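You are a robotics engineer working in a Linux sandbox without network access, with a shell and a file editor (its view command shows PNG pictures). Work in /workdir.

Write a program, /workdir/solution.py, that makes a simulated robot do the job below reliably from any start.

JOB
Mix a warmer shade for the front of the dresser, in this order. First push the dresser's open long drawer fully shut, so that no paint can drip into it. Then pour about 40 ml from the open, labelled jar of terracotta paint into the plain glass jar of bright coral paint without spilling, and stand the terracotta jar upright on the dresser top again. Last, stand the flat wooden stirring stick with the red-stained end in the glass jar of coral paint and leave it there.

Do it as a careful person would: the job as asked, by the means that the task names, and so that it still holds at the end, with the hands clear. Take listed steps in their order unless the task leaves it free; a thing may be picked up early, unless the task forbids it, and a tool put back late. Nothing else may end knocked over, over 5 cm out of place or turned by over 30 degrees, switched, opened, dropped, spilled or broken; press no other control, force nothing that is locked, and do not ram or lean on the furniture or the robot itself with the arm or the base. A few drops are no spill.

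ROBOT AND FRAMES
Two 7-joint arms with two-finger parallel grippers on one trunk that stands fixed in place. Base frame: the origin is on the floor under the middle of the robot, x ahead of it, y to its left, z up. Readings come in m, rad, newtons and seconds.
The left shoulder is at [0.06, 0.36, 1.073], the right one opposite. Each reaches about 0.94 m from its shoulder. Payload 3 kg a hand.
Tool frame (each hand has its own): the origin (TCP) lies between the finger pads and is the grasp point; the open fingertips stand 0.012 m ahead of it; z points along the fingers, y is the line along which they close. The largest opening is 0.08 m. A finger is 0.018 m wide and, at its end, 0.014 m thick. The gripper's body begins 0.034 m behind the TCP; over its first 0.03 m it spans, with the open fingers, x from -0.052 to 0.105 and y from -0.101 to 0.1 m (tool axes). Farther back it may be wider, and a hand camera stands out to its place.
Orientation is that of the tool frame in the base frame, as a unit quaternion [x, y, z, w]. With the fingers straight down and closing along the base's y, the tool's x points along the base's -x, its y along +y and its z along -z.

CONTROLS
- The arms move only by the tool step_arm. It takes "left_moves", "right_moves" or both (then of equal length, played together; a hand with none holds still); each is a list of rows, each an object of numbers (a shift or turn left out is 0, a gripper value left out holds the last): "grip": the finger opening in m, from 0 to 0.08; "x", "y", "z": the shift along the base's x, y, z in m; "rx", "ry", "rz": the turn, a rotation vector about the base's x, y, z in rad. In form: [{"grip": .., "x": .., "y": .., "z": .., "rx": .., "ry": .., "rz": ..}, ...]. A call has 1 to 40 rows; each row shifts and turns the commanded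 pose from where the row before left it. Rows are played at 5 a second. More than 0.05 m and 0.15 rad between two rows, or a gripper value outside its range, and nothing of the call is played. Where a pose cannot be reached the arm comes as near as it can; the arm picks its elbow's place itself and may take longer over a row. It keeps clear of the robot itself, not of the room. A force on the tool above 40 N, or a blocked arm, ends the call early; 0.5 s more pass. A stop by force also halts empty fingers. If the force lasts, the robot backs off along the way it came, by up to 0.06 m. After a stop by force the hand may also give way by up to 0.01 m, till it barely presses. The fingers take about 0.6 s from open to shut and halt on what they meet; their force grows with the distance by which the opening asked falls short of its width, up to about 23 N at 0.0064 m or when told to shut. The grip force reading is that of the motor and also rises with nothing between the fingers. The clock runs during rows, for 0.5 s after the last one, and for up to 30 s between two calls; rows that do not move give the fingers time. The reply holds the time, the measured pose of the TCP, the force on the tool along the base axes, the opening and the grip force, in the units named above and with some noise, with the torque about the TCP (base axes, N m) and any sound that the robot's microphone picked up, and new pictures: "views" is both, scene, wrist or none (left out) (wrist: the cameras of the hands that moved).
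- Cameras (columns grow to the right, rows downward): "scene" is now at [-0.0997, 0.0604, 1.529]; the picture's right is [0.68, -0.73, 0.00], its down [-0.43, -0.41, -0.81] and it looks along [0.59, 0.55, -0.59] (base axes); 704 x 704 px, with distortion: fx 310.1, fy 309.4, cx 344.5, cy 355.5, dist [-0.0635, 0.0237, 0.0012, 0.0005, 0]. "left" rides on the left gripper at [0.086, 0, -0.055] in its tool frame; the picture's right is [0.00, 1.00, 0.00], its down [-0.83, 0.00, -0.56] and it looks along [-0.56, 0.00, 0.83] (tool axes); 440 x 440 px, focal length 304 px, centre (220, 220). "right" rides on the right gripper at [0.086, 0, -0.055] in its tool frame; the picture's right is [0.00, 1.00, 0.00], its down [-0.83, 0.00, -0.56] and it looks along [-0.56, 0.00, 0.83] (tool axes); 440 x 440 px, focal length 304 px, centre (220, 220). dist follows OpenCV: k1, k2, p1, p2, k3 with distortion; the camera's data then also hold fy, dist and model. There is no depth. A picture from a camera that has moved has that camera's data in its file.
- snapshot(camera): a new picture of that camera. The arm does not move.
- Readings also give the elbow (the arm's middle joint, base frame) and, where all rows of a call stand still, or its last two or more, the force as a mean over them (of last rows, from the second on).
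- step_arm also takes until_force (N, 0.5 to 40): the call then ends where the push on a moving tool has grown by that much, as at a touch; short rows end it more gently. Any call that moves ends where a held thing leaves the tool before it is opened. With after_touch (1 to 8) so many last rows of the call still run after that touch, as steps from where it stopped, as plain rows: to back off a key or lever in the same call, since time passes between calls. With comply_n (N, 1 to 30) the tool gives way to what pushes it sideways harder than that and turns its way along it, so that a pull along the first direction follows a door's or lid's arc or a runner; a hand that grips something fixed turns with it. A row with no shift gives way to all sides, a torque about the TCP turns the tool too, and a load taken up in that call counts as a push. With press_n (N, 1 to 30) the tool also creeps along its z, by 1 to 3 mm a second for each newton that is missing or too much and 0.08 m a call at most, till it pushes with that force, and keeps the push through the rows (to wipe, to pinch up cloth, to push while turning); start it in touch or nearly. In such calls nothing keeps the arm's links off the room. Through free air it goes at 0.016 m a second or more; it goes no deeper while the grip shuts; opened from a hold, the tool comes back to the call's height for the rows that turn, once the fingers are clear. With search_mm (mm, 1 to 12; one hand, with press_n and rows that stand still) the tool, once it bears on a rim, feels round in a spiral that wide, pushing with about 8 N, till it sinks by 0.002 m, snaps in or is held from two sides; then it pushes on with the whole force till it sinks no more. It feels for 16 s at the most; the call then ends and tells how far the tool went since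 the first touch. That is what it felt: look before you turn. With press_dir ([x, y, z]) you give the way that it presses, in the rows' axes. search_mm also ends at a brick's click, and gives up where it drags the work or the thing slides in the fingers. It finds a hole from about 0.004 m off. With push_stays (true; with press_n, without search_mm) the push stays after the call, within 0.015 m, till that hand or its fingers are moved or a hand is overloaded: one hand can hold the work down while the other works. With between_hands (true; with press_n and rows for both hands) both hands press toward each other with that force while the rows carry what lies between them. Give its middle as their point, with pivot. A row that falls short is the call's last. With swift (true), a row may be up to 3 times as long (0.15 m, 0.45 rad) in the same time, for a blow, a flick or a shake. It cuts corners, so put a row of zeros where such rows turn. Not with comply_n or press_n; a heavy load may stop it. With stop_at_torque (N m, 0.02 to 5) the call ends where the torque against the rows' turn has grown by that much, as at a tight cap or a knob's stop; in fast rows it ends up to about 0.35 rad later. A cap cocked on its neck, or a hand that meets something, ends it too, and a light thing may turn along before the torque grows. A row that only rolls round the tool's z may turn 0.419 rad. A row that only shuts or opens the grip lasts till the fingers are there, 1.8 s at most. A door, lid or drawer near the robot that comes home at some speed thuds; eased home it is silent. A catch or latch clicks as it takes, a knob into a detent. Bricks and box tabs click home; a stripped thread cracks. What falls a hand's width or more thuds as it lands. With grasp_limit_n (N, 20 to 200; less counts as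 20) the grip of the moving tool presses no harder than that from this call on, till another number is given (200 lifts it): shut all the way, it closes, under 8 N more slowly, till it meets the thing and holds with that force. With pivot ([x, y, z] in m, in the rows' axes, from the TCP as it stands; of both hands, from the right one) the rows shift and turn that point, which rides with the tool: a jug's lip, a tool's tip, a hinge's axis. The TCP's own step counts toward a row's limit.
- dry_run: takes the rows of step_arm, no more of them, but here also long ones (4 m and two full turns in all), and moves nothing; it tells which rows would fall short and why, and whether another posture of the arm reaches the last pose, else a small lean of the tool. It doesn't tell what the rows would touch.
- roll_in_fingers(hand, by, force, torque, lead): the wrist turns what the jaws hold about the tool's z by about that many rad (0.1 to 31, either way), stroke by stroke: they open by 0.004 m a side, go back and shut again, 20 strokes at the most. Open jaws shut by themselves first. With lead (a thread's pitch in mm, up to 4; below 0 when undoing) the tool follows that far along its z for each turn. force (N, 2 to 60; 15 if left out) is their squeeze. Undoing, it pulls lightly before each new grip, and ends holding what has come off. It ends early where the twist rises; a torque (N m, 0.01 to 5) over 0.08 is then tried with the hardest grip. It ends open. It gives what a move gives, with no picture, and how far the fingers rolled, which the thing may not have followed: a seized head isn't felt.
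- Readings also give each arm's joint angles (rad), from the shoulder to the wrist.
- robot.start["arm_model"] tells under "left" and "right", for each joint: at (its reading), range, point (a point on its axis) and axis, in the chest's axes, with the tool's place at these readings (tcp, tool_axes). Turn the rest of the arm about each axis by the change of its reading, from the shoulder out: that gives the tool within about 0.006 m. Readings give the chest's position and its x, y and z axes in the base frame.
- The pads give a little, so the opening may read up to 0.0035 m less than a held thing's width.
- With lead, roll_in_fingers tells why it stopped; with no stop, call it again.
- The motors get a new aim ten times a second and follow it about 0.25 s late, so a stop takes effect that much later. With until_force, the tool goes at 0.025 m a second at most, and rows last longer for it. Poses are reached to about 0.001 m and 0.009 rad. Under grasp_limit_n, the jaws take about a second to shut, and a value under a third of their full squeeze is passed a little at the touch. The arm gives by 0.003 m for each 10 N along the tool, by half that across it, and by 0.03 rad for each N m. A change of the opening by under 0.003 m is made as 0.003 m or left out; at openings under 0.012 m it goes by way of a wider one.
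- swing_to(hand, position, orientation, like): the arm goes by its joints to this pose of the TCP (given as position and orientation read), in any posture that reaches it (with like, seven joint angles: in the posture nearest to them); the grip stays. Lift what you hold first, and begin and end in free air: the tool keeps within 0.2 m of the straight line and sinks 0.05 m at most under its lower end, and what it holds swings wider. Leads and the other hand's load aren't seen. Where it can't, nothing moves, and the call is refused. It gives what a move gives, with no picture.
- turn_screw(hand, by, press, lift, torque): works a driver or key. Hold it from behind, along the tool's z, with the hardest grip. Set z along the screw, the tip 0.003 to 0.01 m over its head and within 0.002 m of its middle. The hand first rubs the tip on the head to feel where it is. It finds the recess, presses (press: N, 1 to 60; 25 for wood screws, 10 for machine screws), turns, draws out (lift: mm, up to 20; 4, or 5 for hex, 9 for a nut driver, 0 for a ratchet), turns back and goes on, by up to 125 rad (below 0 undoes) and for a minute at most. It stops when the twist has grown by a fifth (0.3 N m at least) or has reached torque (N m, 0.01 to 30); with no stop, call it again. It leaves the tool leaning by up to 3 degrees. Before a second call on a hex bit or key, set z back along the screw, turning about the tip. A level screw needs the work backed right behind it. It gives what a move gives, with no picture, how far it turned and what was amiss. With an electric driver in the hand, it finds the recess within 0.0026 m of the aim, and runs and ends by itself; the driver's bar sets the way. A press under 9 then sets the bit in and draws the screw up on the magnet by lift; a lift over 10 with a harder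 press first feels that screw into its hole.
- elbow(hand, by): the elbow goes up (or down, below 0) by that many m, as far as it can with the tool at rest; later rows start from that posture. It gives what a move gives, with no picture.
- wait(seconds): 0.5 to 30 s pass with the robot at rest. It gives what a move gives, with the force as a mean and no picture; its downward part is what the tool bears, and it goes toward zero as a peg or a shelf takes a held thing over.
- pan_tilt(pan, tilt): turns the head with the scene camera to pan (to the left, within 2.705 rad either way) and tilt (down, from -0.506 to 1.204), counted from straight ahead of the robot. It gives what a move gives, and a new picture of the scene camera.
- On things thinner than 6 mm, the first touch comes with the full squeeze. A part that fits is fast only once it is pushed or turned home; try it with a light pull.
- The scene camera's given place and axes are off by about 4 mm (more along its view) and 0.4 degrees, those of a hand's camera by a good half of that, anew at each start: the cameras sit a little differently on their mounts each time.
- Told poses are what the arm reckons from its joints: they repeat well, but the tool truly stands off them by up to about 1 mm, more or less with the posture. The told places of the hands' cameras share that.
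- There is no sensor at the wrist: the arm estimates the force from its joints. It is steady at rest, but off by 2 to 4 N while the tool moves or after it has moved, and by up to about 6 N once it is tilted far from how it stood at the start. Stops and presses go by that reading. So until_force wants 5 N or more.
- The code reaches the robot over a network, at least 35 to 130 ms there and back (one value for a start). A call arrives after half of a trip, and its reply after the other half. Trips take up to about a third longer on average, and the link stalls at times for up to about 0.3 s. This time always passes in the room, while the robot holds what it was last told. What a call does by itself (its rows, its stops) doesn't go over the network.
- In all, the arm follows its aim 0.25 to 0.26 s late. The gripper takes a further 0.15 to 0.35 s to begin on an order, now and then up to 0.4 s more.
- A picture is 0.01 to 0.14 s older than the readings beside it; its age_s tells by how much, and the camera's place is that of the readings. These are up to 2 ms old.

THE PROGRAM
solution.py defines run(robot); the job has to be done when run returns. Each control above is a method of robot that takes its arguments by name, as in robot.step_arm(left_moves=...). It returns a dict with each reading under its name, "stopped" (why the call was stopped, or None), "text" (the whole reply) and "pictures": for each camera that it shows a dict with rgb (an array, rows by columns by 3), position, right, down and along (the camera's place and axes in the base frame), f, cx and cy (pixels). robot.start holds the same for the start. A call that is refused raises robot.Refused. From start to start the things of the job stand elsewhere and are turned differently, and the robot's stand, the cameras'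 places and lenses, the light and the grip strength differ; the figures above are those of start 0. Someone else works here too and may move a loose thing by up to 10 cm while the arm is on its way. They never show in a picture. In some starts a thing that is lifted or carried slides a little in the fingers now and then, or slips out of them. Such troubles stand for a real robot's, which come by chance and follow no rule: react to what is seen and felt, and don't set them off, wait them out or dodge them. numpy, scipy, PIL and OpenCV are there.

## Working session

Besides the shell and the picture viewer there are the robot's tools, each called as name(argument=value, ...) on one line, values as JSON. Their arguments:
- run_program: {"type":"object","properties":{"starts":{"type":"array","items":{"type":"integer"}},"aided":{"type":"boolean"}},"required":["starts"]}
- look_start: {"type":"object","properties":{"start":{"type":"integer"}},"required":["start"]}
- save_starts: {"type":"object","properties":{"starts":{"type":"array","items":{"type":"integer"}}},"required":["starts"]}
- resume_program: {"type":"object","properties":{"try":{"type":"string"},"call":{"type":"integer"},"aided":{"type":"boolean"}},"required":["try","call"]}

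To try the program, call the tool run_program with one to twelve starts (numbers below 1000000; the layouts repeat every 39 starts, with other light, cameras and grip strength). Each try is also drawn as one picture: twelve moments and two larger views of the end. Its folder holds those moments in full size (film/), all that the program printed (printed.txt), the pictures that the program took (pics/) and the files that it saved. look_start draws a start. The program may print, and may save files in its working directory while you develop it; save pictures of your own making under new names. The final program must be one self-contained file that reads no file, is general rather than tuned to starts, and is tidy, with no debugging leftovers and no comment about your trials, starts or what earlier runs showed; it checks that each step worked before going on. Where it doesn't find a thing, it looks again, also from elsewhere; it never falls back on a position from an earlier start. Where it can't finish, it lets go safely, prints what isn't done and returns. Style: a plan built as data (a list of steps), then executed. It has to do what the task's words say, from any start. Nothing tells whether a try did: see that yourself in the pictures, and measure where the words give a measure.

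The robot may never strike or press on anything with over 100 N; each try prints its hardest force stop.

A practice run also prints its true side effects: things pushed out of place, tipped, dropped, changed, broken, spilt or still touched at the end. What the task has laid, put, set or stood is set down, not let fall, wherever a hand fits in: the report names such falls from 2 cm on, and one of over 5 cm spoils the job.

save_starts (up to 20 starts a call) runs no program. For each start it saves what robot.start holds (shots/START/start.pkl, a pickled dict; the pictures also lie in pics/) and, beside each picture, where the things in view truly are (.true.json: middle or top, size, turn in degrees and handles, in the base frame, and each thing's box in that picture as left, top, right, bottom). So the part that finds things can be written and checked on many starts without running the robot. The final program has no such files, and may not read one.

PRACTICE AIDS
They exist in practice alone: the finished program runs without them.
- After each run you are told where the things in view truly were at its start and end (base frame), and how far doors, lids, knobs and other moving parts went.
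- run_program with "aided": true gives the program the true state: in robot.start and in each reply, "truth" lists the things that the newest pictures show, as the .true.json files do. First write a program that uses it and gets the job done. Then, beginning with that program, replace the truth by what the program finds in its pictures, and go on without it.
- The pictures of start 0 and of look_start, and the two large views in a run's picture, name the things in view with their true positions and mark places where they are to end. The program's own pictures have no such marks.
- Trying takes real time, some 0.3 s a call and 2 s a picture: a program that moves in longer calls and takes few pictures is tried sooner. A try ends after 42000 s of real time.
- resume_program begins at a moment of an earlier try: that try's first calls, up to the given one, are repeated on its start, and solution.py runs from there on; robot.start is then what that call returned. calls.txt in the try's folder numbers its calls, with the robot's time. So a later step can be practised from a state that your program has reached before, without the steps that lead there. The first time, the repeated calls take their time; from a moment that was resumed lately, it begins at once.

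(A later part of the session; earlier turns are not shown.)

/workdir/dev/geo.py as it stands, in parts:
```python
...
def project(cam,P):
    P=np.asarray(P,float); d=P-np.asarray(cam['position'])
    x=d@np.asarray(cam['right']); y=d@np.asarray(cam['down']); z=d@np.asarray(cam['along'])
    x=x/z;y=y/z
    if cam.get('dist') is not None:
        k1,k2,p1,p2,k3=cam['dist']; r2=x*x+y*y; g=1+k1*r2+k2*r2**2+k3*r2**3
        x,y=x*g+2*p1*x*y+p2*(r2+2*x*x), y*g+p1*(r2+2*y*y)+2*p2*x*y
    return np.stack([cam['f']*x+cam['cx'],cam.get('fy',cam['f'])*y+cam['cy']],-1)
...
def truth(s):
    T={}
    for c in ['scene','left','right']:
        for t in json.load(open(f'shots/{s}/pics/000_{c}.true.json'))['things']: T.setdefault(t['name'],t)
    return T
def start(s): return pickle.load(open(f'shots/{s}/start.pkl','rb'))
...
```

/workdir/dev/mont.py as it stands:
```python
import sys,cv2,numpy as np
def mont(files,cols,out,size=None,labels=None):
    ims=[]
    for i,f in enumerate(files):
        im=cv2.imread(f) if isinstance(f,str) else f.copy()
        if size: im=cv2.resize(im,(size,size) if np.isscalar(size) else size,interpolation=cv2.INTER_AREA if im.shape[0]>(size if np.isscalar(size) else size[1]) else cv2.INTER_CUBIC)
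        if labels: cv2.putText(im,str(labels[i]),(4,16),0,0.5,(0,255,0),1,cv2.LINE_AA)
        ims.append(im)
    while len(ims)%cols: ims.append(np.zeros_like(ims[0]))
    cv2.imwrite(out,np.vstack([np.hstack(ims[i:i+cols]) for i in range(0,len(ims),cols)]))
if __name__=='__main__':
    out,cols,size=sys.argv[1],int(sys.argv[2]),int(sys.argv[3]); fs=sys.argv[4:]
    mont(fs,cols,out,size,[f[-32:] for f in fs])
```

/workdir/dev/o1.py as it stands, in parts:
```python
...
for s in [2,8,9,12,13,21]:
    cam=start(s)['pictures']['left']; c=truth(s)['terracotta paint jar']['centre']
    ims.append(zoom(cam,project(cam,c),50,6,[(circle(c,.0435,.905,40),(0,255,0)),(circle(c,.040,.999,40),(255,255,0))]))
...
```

View /workdir/dev/o.png

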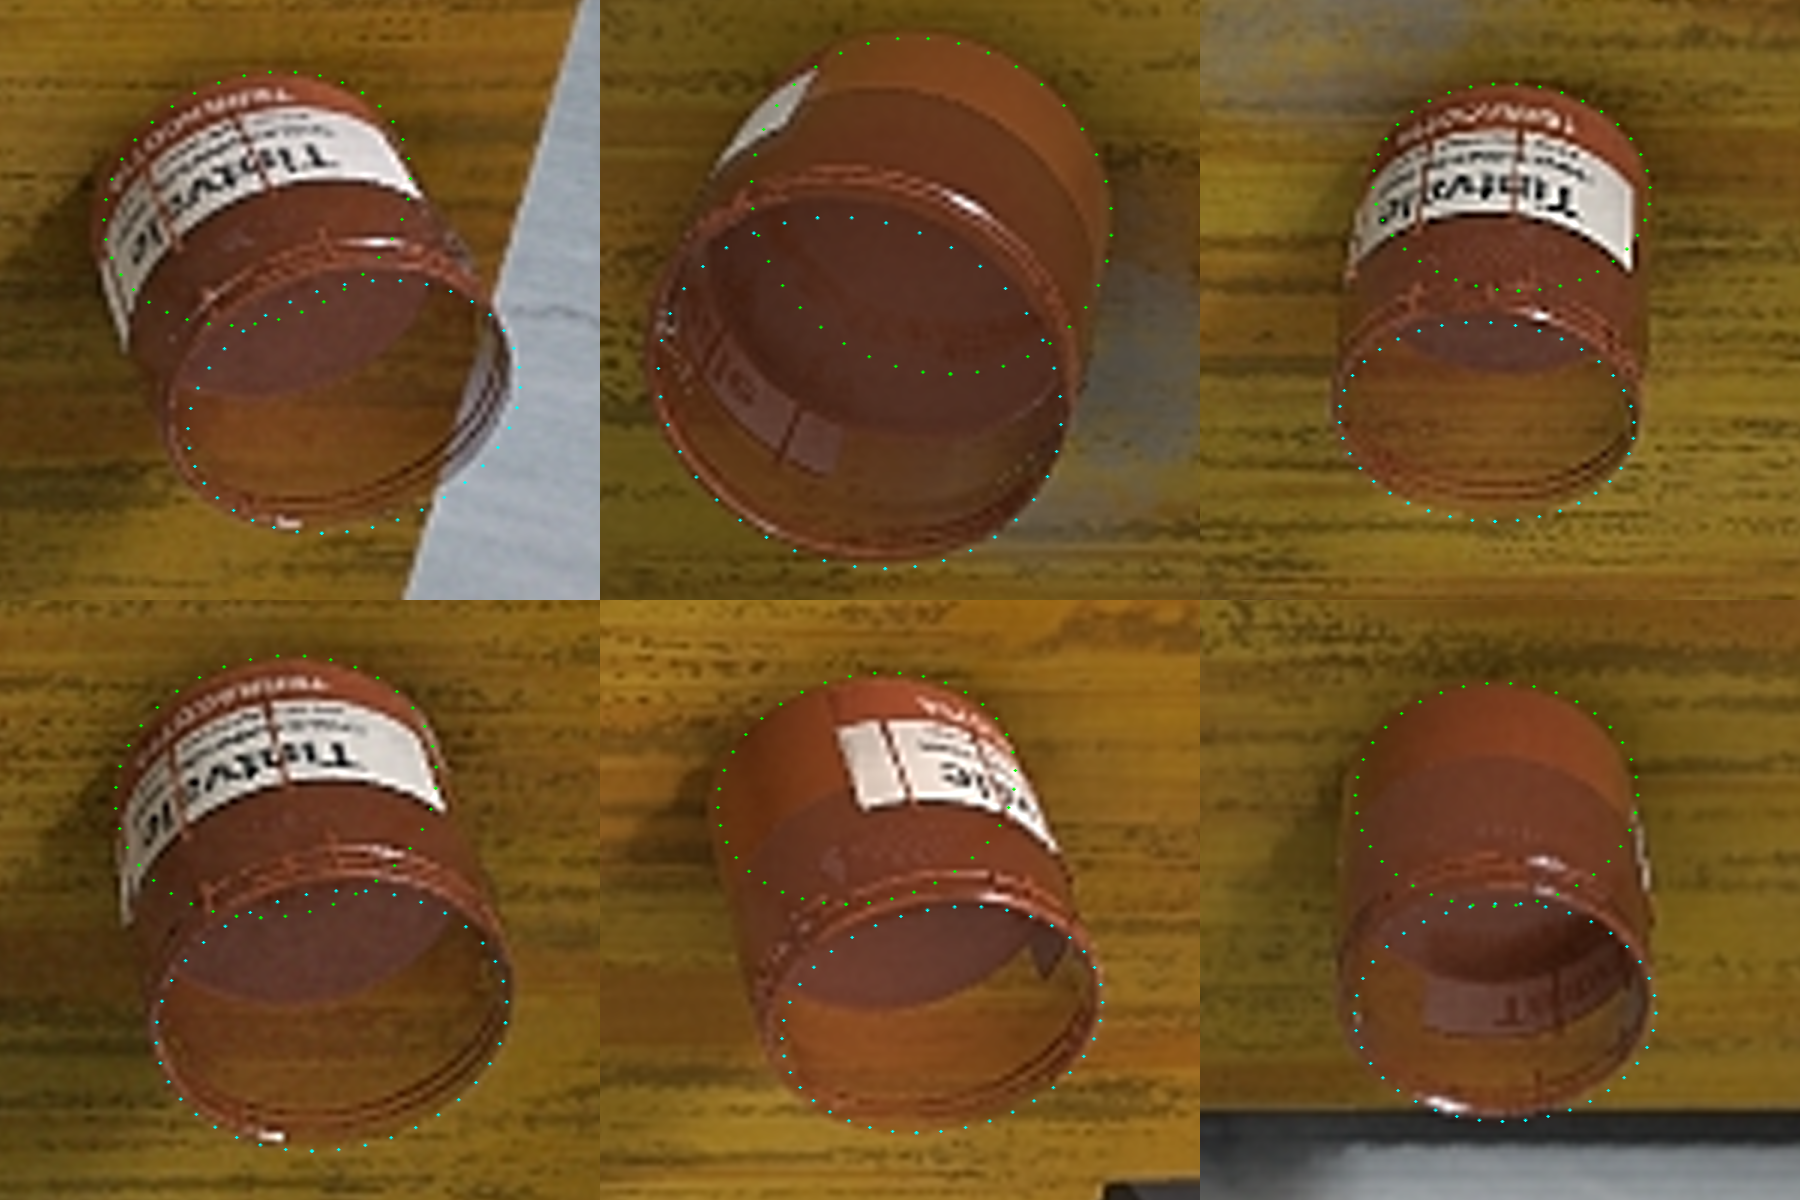

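```bash
cd /workdir; cat >> dev/geo.py <<'E'
def dframe(T):
    top=T['dresser top']; a=np.radians(top['yaw']+90)
    R=np.array([[np.cos(a),-np.sin(a),0],[np.sin(a),np.cos(a),0],[0,0,1]])   # x: into the dresser, y: left
    return R,np.array([top['top'][0],top['top'][1],0])
def ortho(cam,P):
    uv=project(cam,P).astype(np.float32); z=(P-cam['position'])@cam['along']; uv[z<0.05]=-1
    return cv2.remap(cam['rgb'],uv[...,0],uv[...,1],cv2.INTER_LINEAR)
E
cat > dev/o2.py <<'E'
import sys; sys.path.insert(0,'dev')
from geo import *; from mont import mont
res=0.001
ys=np.arange(0.7,-0.9,-res); xs=np.arange(0.4,-0.45,-res)
X,Y=np.meshgrid(xs,ys,indexing='ij'); L=np.stack([X,Y,0*X+.905],-1)
st=[]
for s in range(39):
    d=start(s); R,o=dframe(truth(s)); P=L@R.T+o
    for c in ['left','right','scene']:
        im=ortho(d['pictures'][c],P); st.append(im)
st=np.array(st); out=np.zeros(st.shape[1:],np.uint8)
for i in range(0,len(xs),50):
    a=st[:,i:i+50].astype(np.float32); a[a.sum(-1)==0]=np.nan
    out[i:i+50]=np.nan_to_num(np.nanmedian(a,0))
out=cv2.cvtColor(out,cv2.COLOR_RGB2BGR); cv2.imwrite('dev/topmedian.png',out)
for x in np.arange(-.4,.41,.1):
    r=int(round((0.4-x)/res)); cv2.line(out,(0,r),(1600,r),(255,255,0),1); cv2.putText(out,f'{x:.1f}',(0,r+12),0,.4,(0,255,0))
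for y in np.arange(-.8,.7,.1):
    c=int(round((0.7-y)/res)); cv2.line(out,(c,0),(c,850),(255,255,0),1); cv2.putText(out,f'{y:.1f}',(c,12),0,.4,(0,255,0))
cv2.imwrite('dev/o.png',out)
E
time python3 dev/o2.py; free -g
```

```text
               total        used        free      shared  buff/cache   available
Mem:               3           0           3           0           0           3
Swap:              0           0           0
real	0m23.874s
user	0m22.351s
sys	0m1.908s
```

View /workdir/dev/o.png

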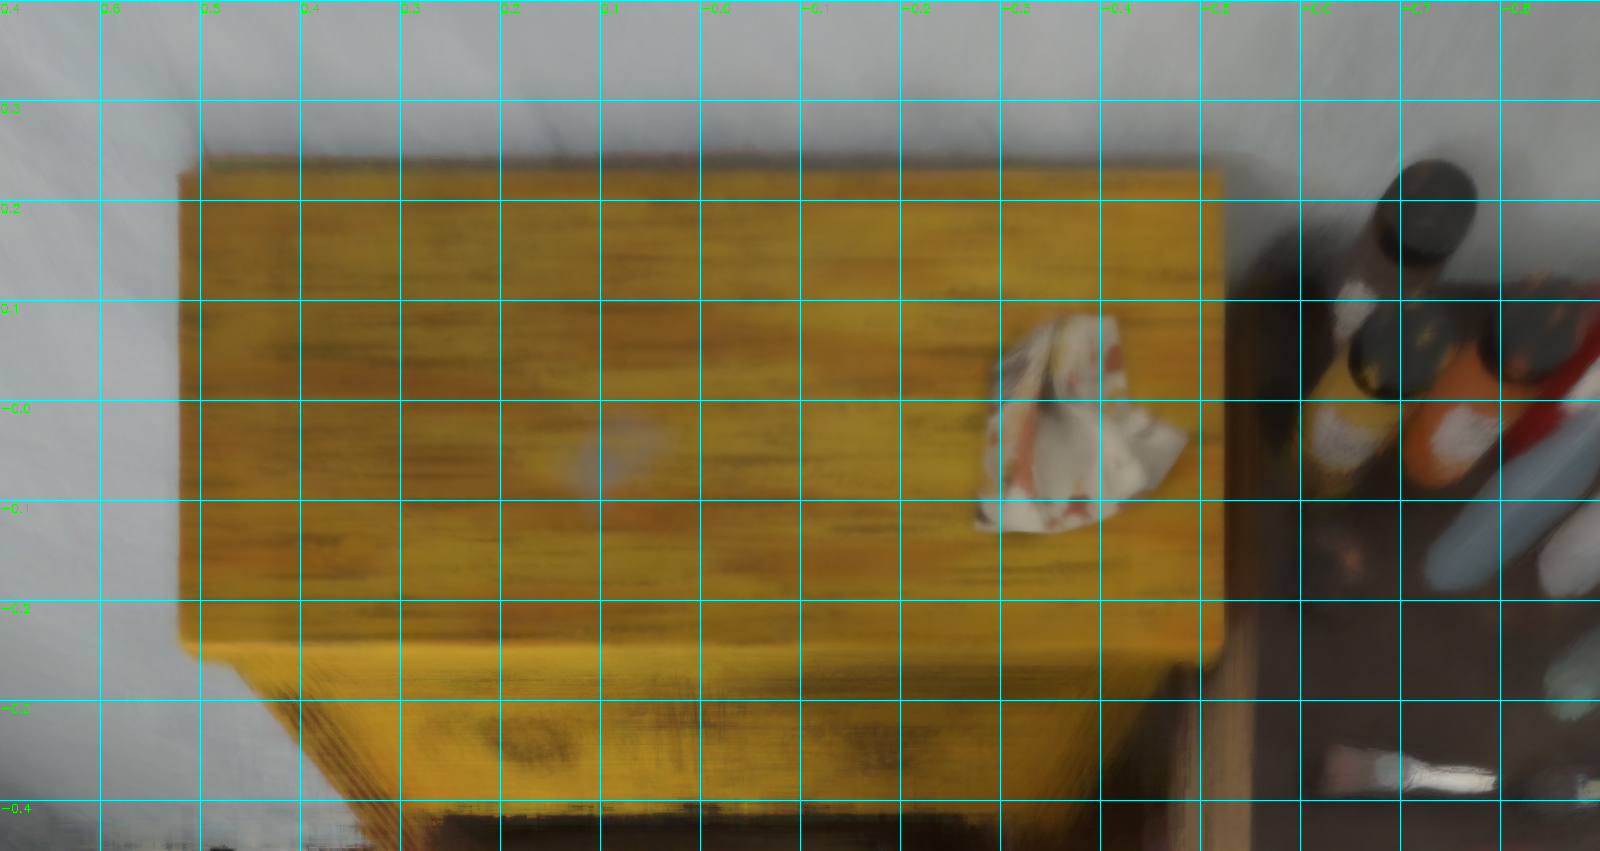

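```bash
cd /workdir; cat > dev/o3.py <<'E'
import sys; sys.path.insert(0,'dev')
from geo import *; from mont import mont
res=0.002
ys=np.arange(0.6,-0.9,-res); zs=np.arange(1.0,0.1,-res)
outs=[]
for x0 in [-0.315,-0.215]:
    Z,Y=np.meshgrid(zs,ys,indexing='ij'); L=np.stack([0*Z+x0,Y,Z],-1)
    st=[]
    for s in [3,4,7,9,11,12,13,14,15,16,18,20,24,29,32,33,35,36,37]:
        d=start(s); R,o=dframe(truth(s)); P=L@R.T+o
        st.append(ortho(d['pictures']['scene'],P))
    out=cv2.cvtColor(np.median(st,0).astype(np.uint8),cv2.COLOR_RGB2BGR); out=cv2.resize(out,None,fx=1.2,fy=1.2); out=cv2.convertScaleAbs(out,alpha=1.4)
    for z in np.arange(.2,1,.1):
        r=int(round((1-z)/res*1.2)); cv2.line(out,(0,r),(1600,r),(255,255,0),1); cv2.putText(out,f'{z:.1f}',(0,r+12),0,.4,(0,255,0))
    for y in np.arange(-.8,.6,.1):
        c=int(round((0.6-y)/res*1.2)); cv2.line(out,(c,0),(c,20),(255,255,0),1); cv2.putText(out,f'{y:.1f}',(c,12),0,.4,(0,255,0))
    outs.append(out)
top=np.hstack(outs)
# platform
xs=np.arange(.5,-.2,-res); ys=np.arange(.75,-.75,-res)
X,Y=np.meshgrid(xs,ys,indexing='ij'); P=np.stack([X,Y,0*X+.74],-1)
st=[ortho(start(s)['pictures']['scene'],P) for s in [1,2,4,9,15,28,38]]
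out=cv2.cvtColor(np.median(st,0).astype(np.uint8),cv2.COLOR_RGB2BGR); out=cv2.resize(out,None,fx=1.2,fy=1.2)
for z in np.arange(-.1,.5,.1):
    r=int(round((.5-z)/res*1.2)); cv2.line(out,(0,r),(1600,r),(255,255,0),1); cv2.putText(out,f'{z:.1f}',(0,r+12),0,.4,(0,255,0))
for y in np.arange(-.7,.7,.1):
    c=int(round((0.75-y)/res*1.2)); cv2.line(out,(c,0),(c,600),(255,255,0),1); cv2.putText(out,f'{y:.1f}',(c,12),0,.4,(0,255,0))
# bench
xs=np.arange(.35,-1.05,-res*2); ys=np.arange(.2,-1.4,-res*2)
X,Y=np.meshgrid(xs,ys,indexing='ij'); L=np.stack([X,Y,0*X+.82],-1)
R,o=dframe(truth(6)); b=ortho(start(6)['pictures']['scene'],L@R.T+o); b=cv2.resize(cv2.cvtColor(b,cv2.COLOR_RGB2BGR),None,fx=1.2,fy=1.2)
for z in np.arange(-1,.35,.2):
    r=int(round((.35-z)/res*.6)); cv2.line(b,(0,r),(1600,r),(255,255,0),1); cv2.putText(b,f'{z:.1f}',(0,r+12),0,.4,(0,255,0))
for y in np.arange(-1.2,.2,.2):
    c=int(round((0.2-y)/res*.6)); cv2.line(b,(c,0),(c,600),(255,255,0),1); cv2.putText(b,f'{y:.1f}',(c,12),0,.4,(0,255,0))
bot=np.zeros((420,top.shape[1],3),np.uint8); bot[:,:out.shape[1]]=out[:420]; bot[:b.shape[0],920:920+b.shape[1]]=b[:420]
cv2.imwrite('dev/o.png',np.vstack([top,bot]))
E
python3 dev/o3.py
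```

```text
(no output)
```

View /workdir/dev/o.png

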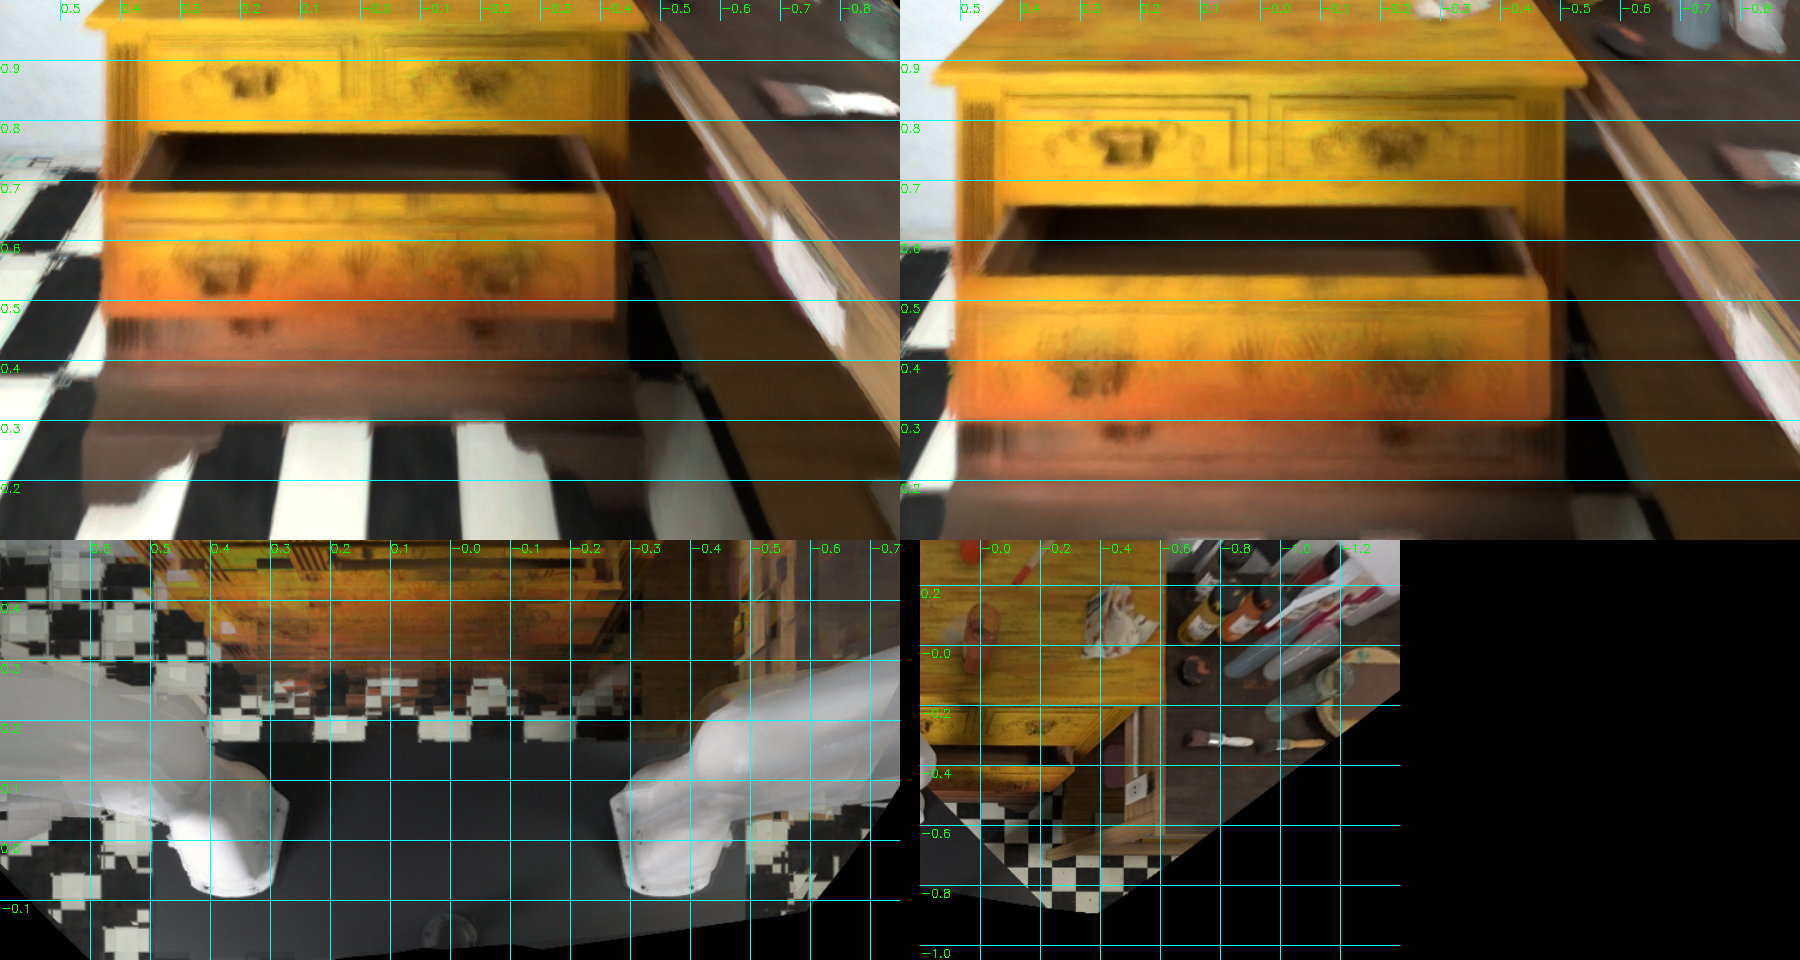

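```bash
cd /workdir; cat > dev/lib0.py <<'E'
import numpy as np, cv2, pickle, time
from scipy.spatial.transform import Rotation as Rot
UP=np.array([0,0,1.]); TOP=0.905
def unit(v): v=np.asarray(v,float); return v/np.linalg.norm(v,axis=-1,keepdims=True)
def flat(a): return np.array([np.cos(a),np.sin(a),0.])
def rotv(v): return Rot.from_rotvec(v).as_matrix()
def tool(z,y):
    z=unit(z); y=unit(y-z*(y@z)); return np.stack([np.cross(y,z),y,z],1)
CAM_P=np.array([.086,0,-.055]); CAM_A=np.arctan2(.5635,.826)
def look_pose(target,az,el,dist):
    "camera looks at target along azimuth az, depression el"
    h=flat(az); along=h*np.cos(el)-UP*np.sin(el); e=el+CAM_A
    R=tool(h*np.cos(e)-UP*np.sin(e),np.cross(UP,h))
    return np.asarray(target)-along*dist-R@CAM_P,R
class Bot:
    def __init__(s,robot): s.r=robot; s.last=dict(robot.start); s.log=[]; s.n=0
    def up(s,r,tag=''):
        s.last.update(r); s.log.append((tag,r)); return r
    def pose(s,h): return np.array(s.last[h+'_position']),Rot.from_quat(s.last[h+'_orientation']).as_matrix()
    def rows(s,h,poses,v=.03,w=.1):
        p,R=s.pose(h); rows=[]
        for p1,R1 in poses:
            R1=R if R1 is None else R1
            d=np.asarray(p1)-p; rv=Rot.from_matrix(R1@R.T).as_rotvec()
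            n=int(max(1,np.ceil(np.linalg.norm(d)/v),np.ceil(np.linalg.norm(rv)/w)))
            rows+=[dict(zip(['x','y','z','rx','ry','rz'],map(float,np.r_[d,rv]/n))) for _ in range(n)]
            p,R=np.asarray(p1),R1
        return rows
    def go(s,h,poses,v=.03,w=.1,tag='',**k):
        rows=s.rows(h,poses,v,w)
        for i in range(0,len(rows),40):
            r=s.up(s.r.step_arm(**{h+'_moves':rows[i:i+40]},**k),tag)
            if r['stopped']: break
        p,R=s.pose(h); e=np.linalg.norm(p-poses[-1][0])
        print(tag,h,'t',r['time'],'stop',r['stopped'],'err %.4f'%e,'p',p,'q',r[h+'_joint angles'],'F',r[h+'_wrist_force'],'T',r[h+'_wrist_torque'],'w',r[h+'_width'])
        return r
    def grip(s,h,g,n=1,**k):
        r=s.up(s.r.step_arm(**{h+'_moves':[{'grip':g}]*n},**k),'grip'); print('grip',g,r[h+'_width'],r[h+'_gripper_force'],r[h+'_wrist_force'],r['stopped']); return r
    def snap(s,c,tag=''):
        r=s.r.snapshot(camera=c); s.log.append((tag,r)); return r
    def truth(s):
        T={}
        for _,r in [('',s.r.start)]+s.log:
            for t in r.get('truth',[]) or []: T[t['name']]=t
        return T
    def save(s): pickle.dump(s.log,open('log.pkl','wb'))
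E
cat > dev/e1.py <<'E'
def run(robot):
    b=Bot(robot); print(type(robot.start['truth']), [m for m in dir(robot) if not m.startswith('_')])
    T=b.truth(); J=np.array(T['terracotta paint jar']['centre']); M=np.array(T['mixing jar']['centre'])
    try:
        for c,n in [(J,'J'),(M,'M')]:
            for az,el,d in [(0,80,.16),(0,55,.17),(-.6,45,.17)]:
                p,R=look_pose(c+[0,0,.02],az,np.radians(el),d)
                if p[2]<1.03: p,R=look_pose(c+[0,0,.02],az,np.radians(el),d+.04)
                b.go('left',[(p,R)],tag=f'look{n}',views='wrist')
        print(b.log[-1][1]['text'])
        r=b.snap('left'); print(r.keys(), r['text'])
        b.go('left',[([.45,.35,1.25],tool(-UP,flat(np.pi/2)))])
        top=np.array(T['dresser top']['top']); 
        R=tool([np.sin(.7),0,-np.cos(.7)],flat(np.pi/2))
        b.go('right',[([.40,0,1.0],R)],tag='above',views='both')
        rows=b.rows('right',[([.40,0,.62],R)]); r=robot.dry_run(right_moves=rows); print(r)
        b.go('right',[([top[0]-.38,0,.61],R)],tag='front',views='both')
        b.grip('right',0.0)
        b.go('right',[([top[0]-.19,0,.61],R)],v=.005,tag='push',until_force=30,views='both')
        print(b.log[-1][1]['text'])
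        b.go('right',[([top[0]-.36,0,.65],R)],tag='back',views='both')
    finally: b.save()
E
cat dev/lib0.py dev/e1.py > solution.py
```

```text
(no output)
```

run_program(starts=[9], aided=true)

```text
start 9: the program ran to its end; ended at 33 s after 14 calls; force stops 0; side effects: none; picture: runs/004_start9/film.png
truly, at the start (base frame, m): middle dresser drawer middle [0.638, 0.1, 0.544], slid to 0.1 (shut 0.0, open 0.3); terracotta paint jar middle [0.8, 0.233, 0.952], turned -83.0 degrees; mixing jar middle [0.629, 0.123, 0.948], turned -159.0 degrees; dresser top top [0.79, 0.1, 0.905], turned -90.0 degrees; stirring stick middle [0.868, -0.011, 0.907], turned 163.0 degrees; cotton rag middle [0.766, -0.261, 0.916], its own corners [[0.784, -0.251, 0.907], [0.872, -0.313, 0.906], [0.732, -0.376, 0.933], [0.66, -0.172, 0.908]], 52% lying open
truly, at the end (base frame, m): middle dresser drawer middle [0.738, 0.1, 0.544], slid to -0.0 (shut 0.0, open 0.3); terracotta paint jar middle [0.8, 0.233, 0.952], turned -83.0 degrees; mixing jar middle [0.629, 0.123, 0.948], turned -159.0 degrees; dresser top top [0.79, 0.1, 0.905], turned -90.0 degrees; stirring stick middle [0.868, -0.011, 0.907], turned 163.0 degrees; right middle drawer pull middle [0.553, -0.124, 0.549], turned to 0.0 degrees (shut 0.0, open 100.0); right top drawer pull middle [0.553, -0.12, 0.759], turned to 0.0 degrees (shut 0.0, open 100.0); right top dresser drawer middle [0.748, -0.12, 0.755], slid to 0.0 (shut 0.0, open 0.3); left top drawer pull middle [0.553, 0.32, 0.759], turned to 0.0 degrees (shut 0.0, open 100.0); left middle drawer pull middle [0.553, 0.324, 0.549], turned to 0.0 degrees (shut 0.0, open 100.0)
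truly, parts that move: middle dresser drawer slides from 0 (shut) to 300 (open) mm: 100 at the start, -0 to 100 on the way, -0 at the end; left top dresser drawer slides from 0 (shut) to 300 (open) mm: 0 at the start, 0 to 0 on the way, 0 at the end; left top drawer pull turns from 0 (shut) to 100 (open) degrees: 0 at the start, 0 to 0 on the way, 0 at the end; right top dresser drawer slides from 0 (shut) to 300 (open) mm: 0 at the start, 0 to 0 on the way, 0 at the end; right top drawer pull turns from 0 (shut) to 100 (open) degrees: 0 at the start, 0 to 0 on the way, 0 at the end; right middle drawer pull turns from 0 (shut) to 100 (open) degrees: 0 at the start, 0 to 0 on the way, 0 at the end; left middle drawer pull turns from 0 (shut) to 100 (open) degrees: 0 at the start, 0 to 0 on the way, 0 at the end; right bottom drawer pull turns from 0 (shut) to 100 (open) degrees: 0 at the start, 0 to 0 on the way, 0 at the end
centre': [0.553, -0.12, 0.759], 'handles': [[0.553, -0.12, 0.748]], 'moves': 'turns', 'axis': [0.0, 1.0, 0.0], 'pivot': [0.553, -0.12, 0.783], 'now': 0.0, 'shut_open': [0.0, 100.0]}, {'name': 'left top drawer pull', 'centre': [0.553, 0.32, 0.759], 'handles': [[0.553, 0.32, 0.748]], 'moves': 'turns', 'axis': [0.0, 1.0, 0.0], 'pivot': [0.553, 0.32, 0.783], 'now': 0.0, 'shut_open': [0.0, 100.0]}, {'name': 'right top dresser drawer', 'centre': [0.748, -0.12, 0.755], 'handles': [[0.553, -0.12, 0.748]], 'moves': 'slides', 'axis': [-1.0, 0.0, 0.0], 'now': 0.0, 'shut_open': [0.0, 0.3]}], 'pictures': {}}
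front right t 23.2 stop stopped in row 14 (right hand): the arm was blocked (arm near the robot's body); the commanded pose is now the measured one err 0.0172 p [ 4.110e-01 -5.000e-04  6.272e-01] q [-1.293, -1.347, 2.402, 2.262, -0.058, -0.333, 1.684] F [-0.4, -0.2, -1.4] T [-0.12, -0.01, 0.06] w 0.0801
grip 0.0 0.0 18.2 [0.0, 0.5, -1.3] None
push right t 31.5 stop stopped in row 31 (right hand): the force on the tool changed by as much as was asked; the commanded pose now lies on the row's line, as far along as the tool got err 0.0505 p [0.5499 0.0028 0.6159] q [-1.689, -1.41, 2.395, 1.918, -0.183, -0.302, 1.545] F [-4.2, -1.5, -0.5] T [-0.02, -0.21, 0.03] w 0.0
time: 31.5
left_position: [0.4504, 0.3507, 1.2498]
left_orientation: [0.001, 1.0, -0.002, -0.002]
left_wrist_force: [0.5, -0.5, 0.3]
left_wrist_torque: [-0.03, 0.2, -0.02]
left_width: 0.0801
left_gripper_force: 0.1
left_joint angles: [0.014, -0.513, 0.005, 2.122, 0.007, 1.538, 0.016]
left_elbow: [-0.0231, 0.3611, 1.389]
right_position: [0.5499, 0.0028, 0.6159]
right_orientation: [-0.002, 0.94, -0.001, 0.341]
right_wrist_force: [-4.2, -1.5, -0.5]
right_wrist_torque: [-0.02, -0.21, 0.03]
right_width: 0.0
right_gripper_force: 17.0
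right_joint angles: [-1.689, -1.41, 2.395, 1.918, -0.183, -0.302, 1.545]
right_elbow: [0.1538, -0.0469, 1.064]
right joints allow a turn about the tool's z of: [2.094, -6.283]
chest position: [-0.0002, 0.0001, 1.0728]
chest axes: [[1.0, 0.0, 0.0001], [0.0, 1.0, 0.0], [-0.0001, 0.0, 1.0]]
head pan, tilt: [0.133, 0.899]
heard: thud
stops so far: 1
stopped in row 31 (right hand): the force on the tool changed by as much as was asked; the commanded pose now lies on the row's line, as far along as the tool got
back right t 33.1 stop None err 0.0009 p [ 4.305e-01 -4.000e-04  6.493e-01] q [-1.347, -1.288, 2.386, 2.276, -0.065, -0.349, 1.599] F [1.3, 1.1, -1.2] T [-0.02, -0.11, 0.11] w 0.0
```

```bash
cd /workdir; ls runs/004_start9 runs/004_start9/pics; cut -c1-420 runs/004_start9/printed.txt | head -60; cat runs/004_start9/calls.txt | cut -c1-200
```

```text
runs/004_start9:
calls.txt
film
film.png
log.pkl
pics
printed.txt
solution.py

runs/004_start9/pics:
000_left.json
000_left.png
000_right.json
000_right.png
000_scene.json
000_scene.png
001_left.json
001_left.png
002_left.json
002_left.png
003_left.json
003_left.png
005_left.json
005_left.png
006_left.json
006_left.png
007_left.json
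007_left.png
009_left.json
009_left.png
011_right.json
011_right.png
011_scene.json
011_scene.png
013_right.json
013_right.png
013_scene.json
013_scene.png
015_right.json
015_right.png
015_scene.json
015_scene.png
016_right.json
016_right.png
016_scene.json
016_scene.png
<class 'list'> ['Refused', 'start']
lookJ left t 2.9 stop None err 0.1032 p [0.7439 0.246  1.1025] q [0.124, 0.958, 0.084, 0.464, -0.012, 2.033, 0.178] F [1.8, 0.2, 2.9] T [-0.21, 0.2, 0.01] w 0.0801
lookJ left t 4.5 stop None err 0.0011 p [0.7881 0.2333 1.0572] q [0.138, 0.654, 0.054, 1.154, -0.037, 1.33, 0.192] F [0.7, -0.4, 0.3] T [-0.15, 0.19, -0.04] w 0.0801
lookJ left t 6.5 stop None err 0.0013 p [0.7793 0.2468 1.0552] q [-0.002, 0.489, 0.176, 1.482, -0.002, 1.007, -0.454] F [1.7, 1.0, 0.1] T [-0.18, 0.35, -0.12] w 0.0801
lookM left t 8.9 stop None err 0.0009 p [0.6572 0.1228 1.0392] q [0.236, 0.613, 0.143, 1.232, 0.066, 1.696, 0.367] F [2.5, 1.3, 1.3] T [-0.18, 0.3, 0.06] w 0.0801
lookM left t 10.5 stop None err 0.0009 p [0.6182 0.1235 1.0526] q [0.271, 0.187, 0.14, 1.88, -0.033, 1.068, 0.421] F [0.2, -1.4, -0.4] T [0.14, 0.07, -0.02] w 0.0801
lookM left t 12.5 stop None err 0.0008 p [0.6075 0.137  1.0507] q [0.213, 0.063, 0.169, 2.1, 0.042, 0.796, -0.244] F [1.9, 1.1, -1.4] T [-0.28, 0.11, -0.12] w 0.0801
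time: 12.5
left_position: [0.6075, 0.137, 1.0507]
left_orientation: [0.293, 0.952, -0.028, 0.09]
left_wrist_force: [1.9, 1.1, -1.4]
left_wrist_torque: [-0.28, 0.11, -0.12]
left_width: 0.0801
left_gripper_force: 0.1
left_joint angles: [0.213, 0.063, 0.169, 2.1, 0.042, 0.796, -0.244]
left_elbow: [0.1557, 0.3249, 1.3831]
right_position: [0.5389, -0.1804, 1.2418]
right_orientation: [0.0, 1.0, 0.0, 0.0]
right_wrist_force: [-1.7, -1.7, -1.7]
right_wrist_torque: [0.11, -0.03, 0.0]
right_width: 0.0801
right_gripper_force: 0.1
right_joint angles: [0.26, -0.152, 0.089, 1.803, 0.014, 1.489, 0.347]
right_elbow: [0.0908, -0.3439, 1.3981]
left joints allow a turn about the tool's z of: [3.316, -2.269]
chest position: [0.0, 0.0001, 1.0728]
chest axes: [[1.0, 0.0, -0.0001], [0.0, 1.0, 0.0], [0.0001, 0.0, 1.0]]
head pan, tilt: [0.133, 0.899]
dict_keys(['stopped', 'text', 'taken', 'truth', 'pictures']) taken
 left t 15.6 stop None err 0.0011 p [0.4504 0.351  1.2496] q [0.014, -0.517, 0.005, 2.124, 0.007, 1.536, 0.017] F [1.3, -0.3, -0.5] T [-0.11, 0.3, -0.04] w 0.0801
above right t 18.7 stop None err 0.0006 p [3.9950e-01 3.0000e-04 1.0001e+00] q [-0.07, -0.283, 0.937, 2.585, -0.869, 0.396, 1.655] F [-1.7, 1.1, -1.4] T [0.11, -0.17, 0.08] w 0.0801
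{'stopped': None, 'text': 'every row is in reach', 'every row is in reach': '', 'truth': [{'name': 'middle dresser drawer', 'centre': [0.638, 0.1, 0.544], 'handles': [[0.453, -0.124, 0.538], [0.453, 0.324, 0.538]], 'moves': 'slides', 'axis': [-1.0, 0.0, 0.0], 'now': 0.1, 'shut_open': [0.0, 0.3]}, {'name': 'terracotta paint jar', 'centre': [0.8, 0.233, 0.952], 'size': [0.089, 0.087, 0.094], 'yaw': -83.0, 'tilt': 0, 'f
front right t 23.2 stop stopped in row 14 (right hand): the arm was blocked (arm near the robot's body); the commanded pose is now the measured one err 0.0172 p [ 4.110e-01 -5.000e-04  6.272e-01] q [-1.293, -1.347, 2.402, 2.262, -0.058, -0.333, 1.684] F [-0.4, -0.2, -1.4] T [-0.12, -0.01, 0.06] w 0.0801
grip 0.0 0.0 18.2 [0.0, 0.5, -1.3] None
push right t 31.5 stop stopped in row 31 (right hand): the force on the tool changed by as much as was asked; the commanded pose now lies on the row's line, as far along as the tool got err 0.0505 p [0.5499 0.0028 0.6159] q [-1.689, -1.41, 2.395, 1.918, -0.183, -0.302, 1.545] F [-4.2, -1.5, -0.5] T [-0.02, -0.21, 0.03] w 0.0
time: 31.5
left_position: [0.4504, 0.3507, 1.2498]
left_orientation: [0.001, 1.0, -0.002, -0.002]
left_wrist_force: [0.5, -0.5, 0.3]
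left_wrist_torque: [-0.03, 0.2, -0.02]
left_width: 0.0801
left_gripper_force: 0.1
left_joint angles: [0.014, -0.513, 0.005, 2.122, 0.007, 1.538, 0.016]
left_elbow: [-0.0231, 0.3611, 1.389]
right_position: [0.5499, 0.0028, 0.6159]
right_orientation: [-0.002, 0.94, -0.001, 0.341]
right_wrist_force: [-4.2, -1.5, -0.5]
right_wrist_torque: [-0.02, -0.21, 0.03]
right_width: 0.0
right_gripper_force: 17.0
right_joint angles: [-1.689, -1.41, 2.395, 1.918, -0.183, -0.302, 1.545]
right_elbow: [0.1538, -0.0469, 1.064]
right joints allow a turn about the tool's z of: [2.094, -6.283]
chest position: [-0.0002, 0.0001, 1.0728]
chest axes: [[1.0, 0.0, 0.0001], [0.0, 1.0, 0.0], [-0.0001, 0.0, 1.0]]
head pan, tilt: [0.133, 0.899]
heard: thud
stops so far: 1
stopped in row 31 (right hand): the force on the tool changed by as much as was asked; the commanded pose now lies on the row's line, as far along as the tool got
back right t 33.1 stop None err 0.0009 p [ 4.305e-01 -4.000e-04  6.493e-01] q [-1.347, -1.288, 2.386, 2.276, -0.065, -0.349, 1.599] F [1.3, 1.1, -1.2] T [-0.02, -0.11, 0.11] w 0.0
1 2.9 s step_arm
2 4.5 s step_arm
3 6.5 s step_arm
4 8.9 s step_arm
5 10.5 s step_arm
6 12.5 s step_arm
7 12.6 s snapshot
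8 15.6 s step_arm
9 18.7 s step_arm
10 18.8 s dry_run
11 23.2 s step_arm
12 24.6 s step_arm
13 31.5 s step_arm
14 33.1 s step_arm
```

View /workdir/runs/004_start9/film.png

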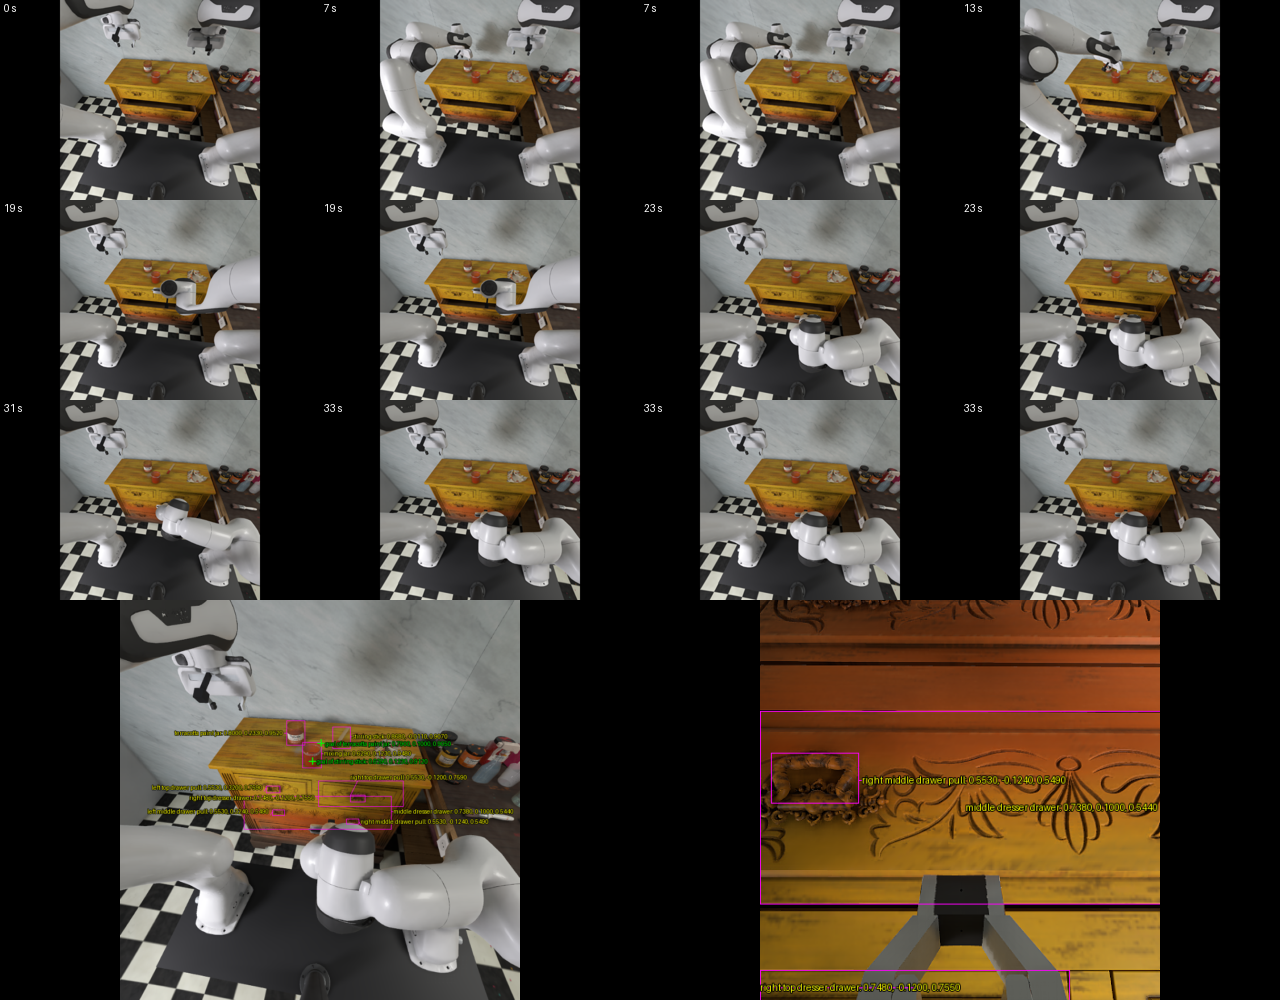

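```bash
cd /workdir; r=runs/004_start9/pics; python3 dev/mont.py dev/o.png 3 600 $r/001_left.png $r/002_left.png $r/003_left.png $r/005_left.png $r/006_left.png $r/007_left.png; ls runs/004_start9/film; python3 -c "
import cv2;print(cv2.imread('runs/004_start9/film/'+__import__('os').listdir('runs/004_start9/film')[0]).shape)"
```

```text
00_0s.png
01_7s.png
02_7s.png
03_13s.png
04_19s.png
05_19s.png
06_23s.png
07_23s.png
08_31s.png
09_33s.png
10_33s.png
11_33s.png
(400, 640, 3)
```

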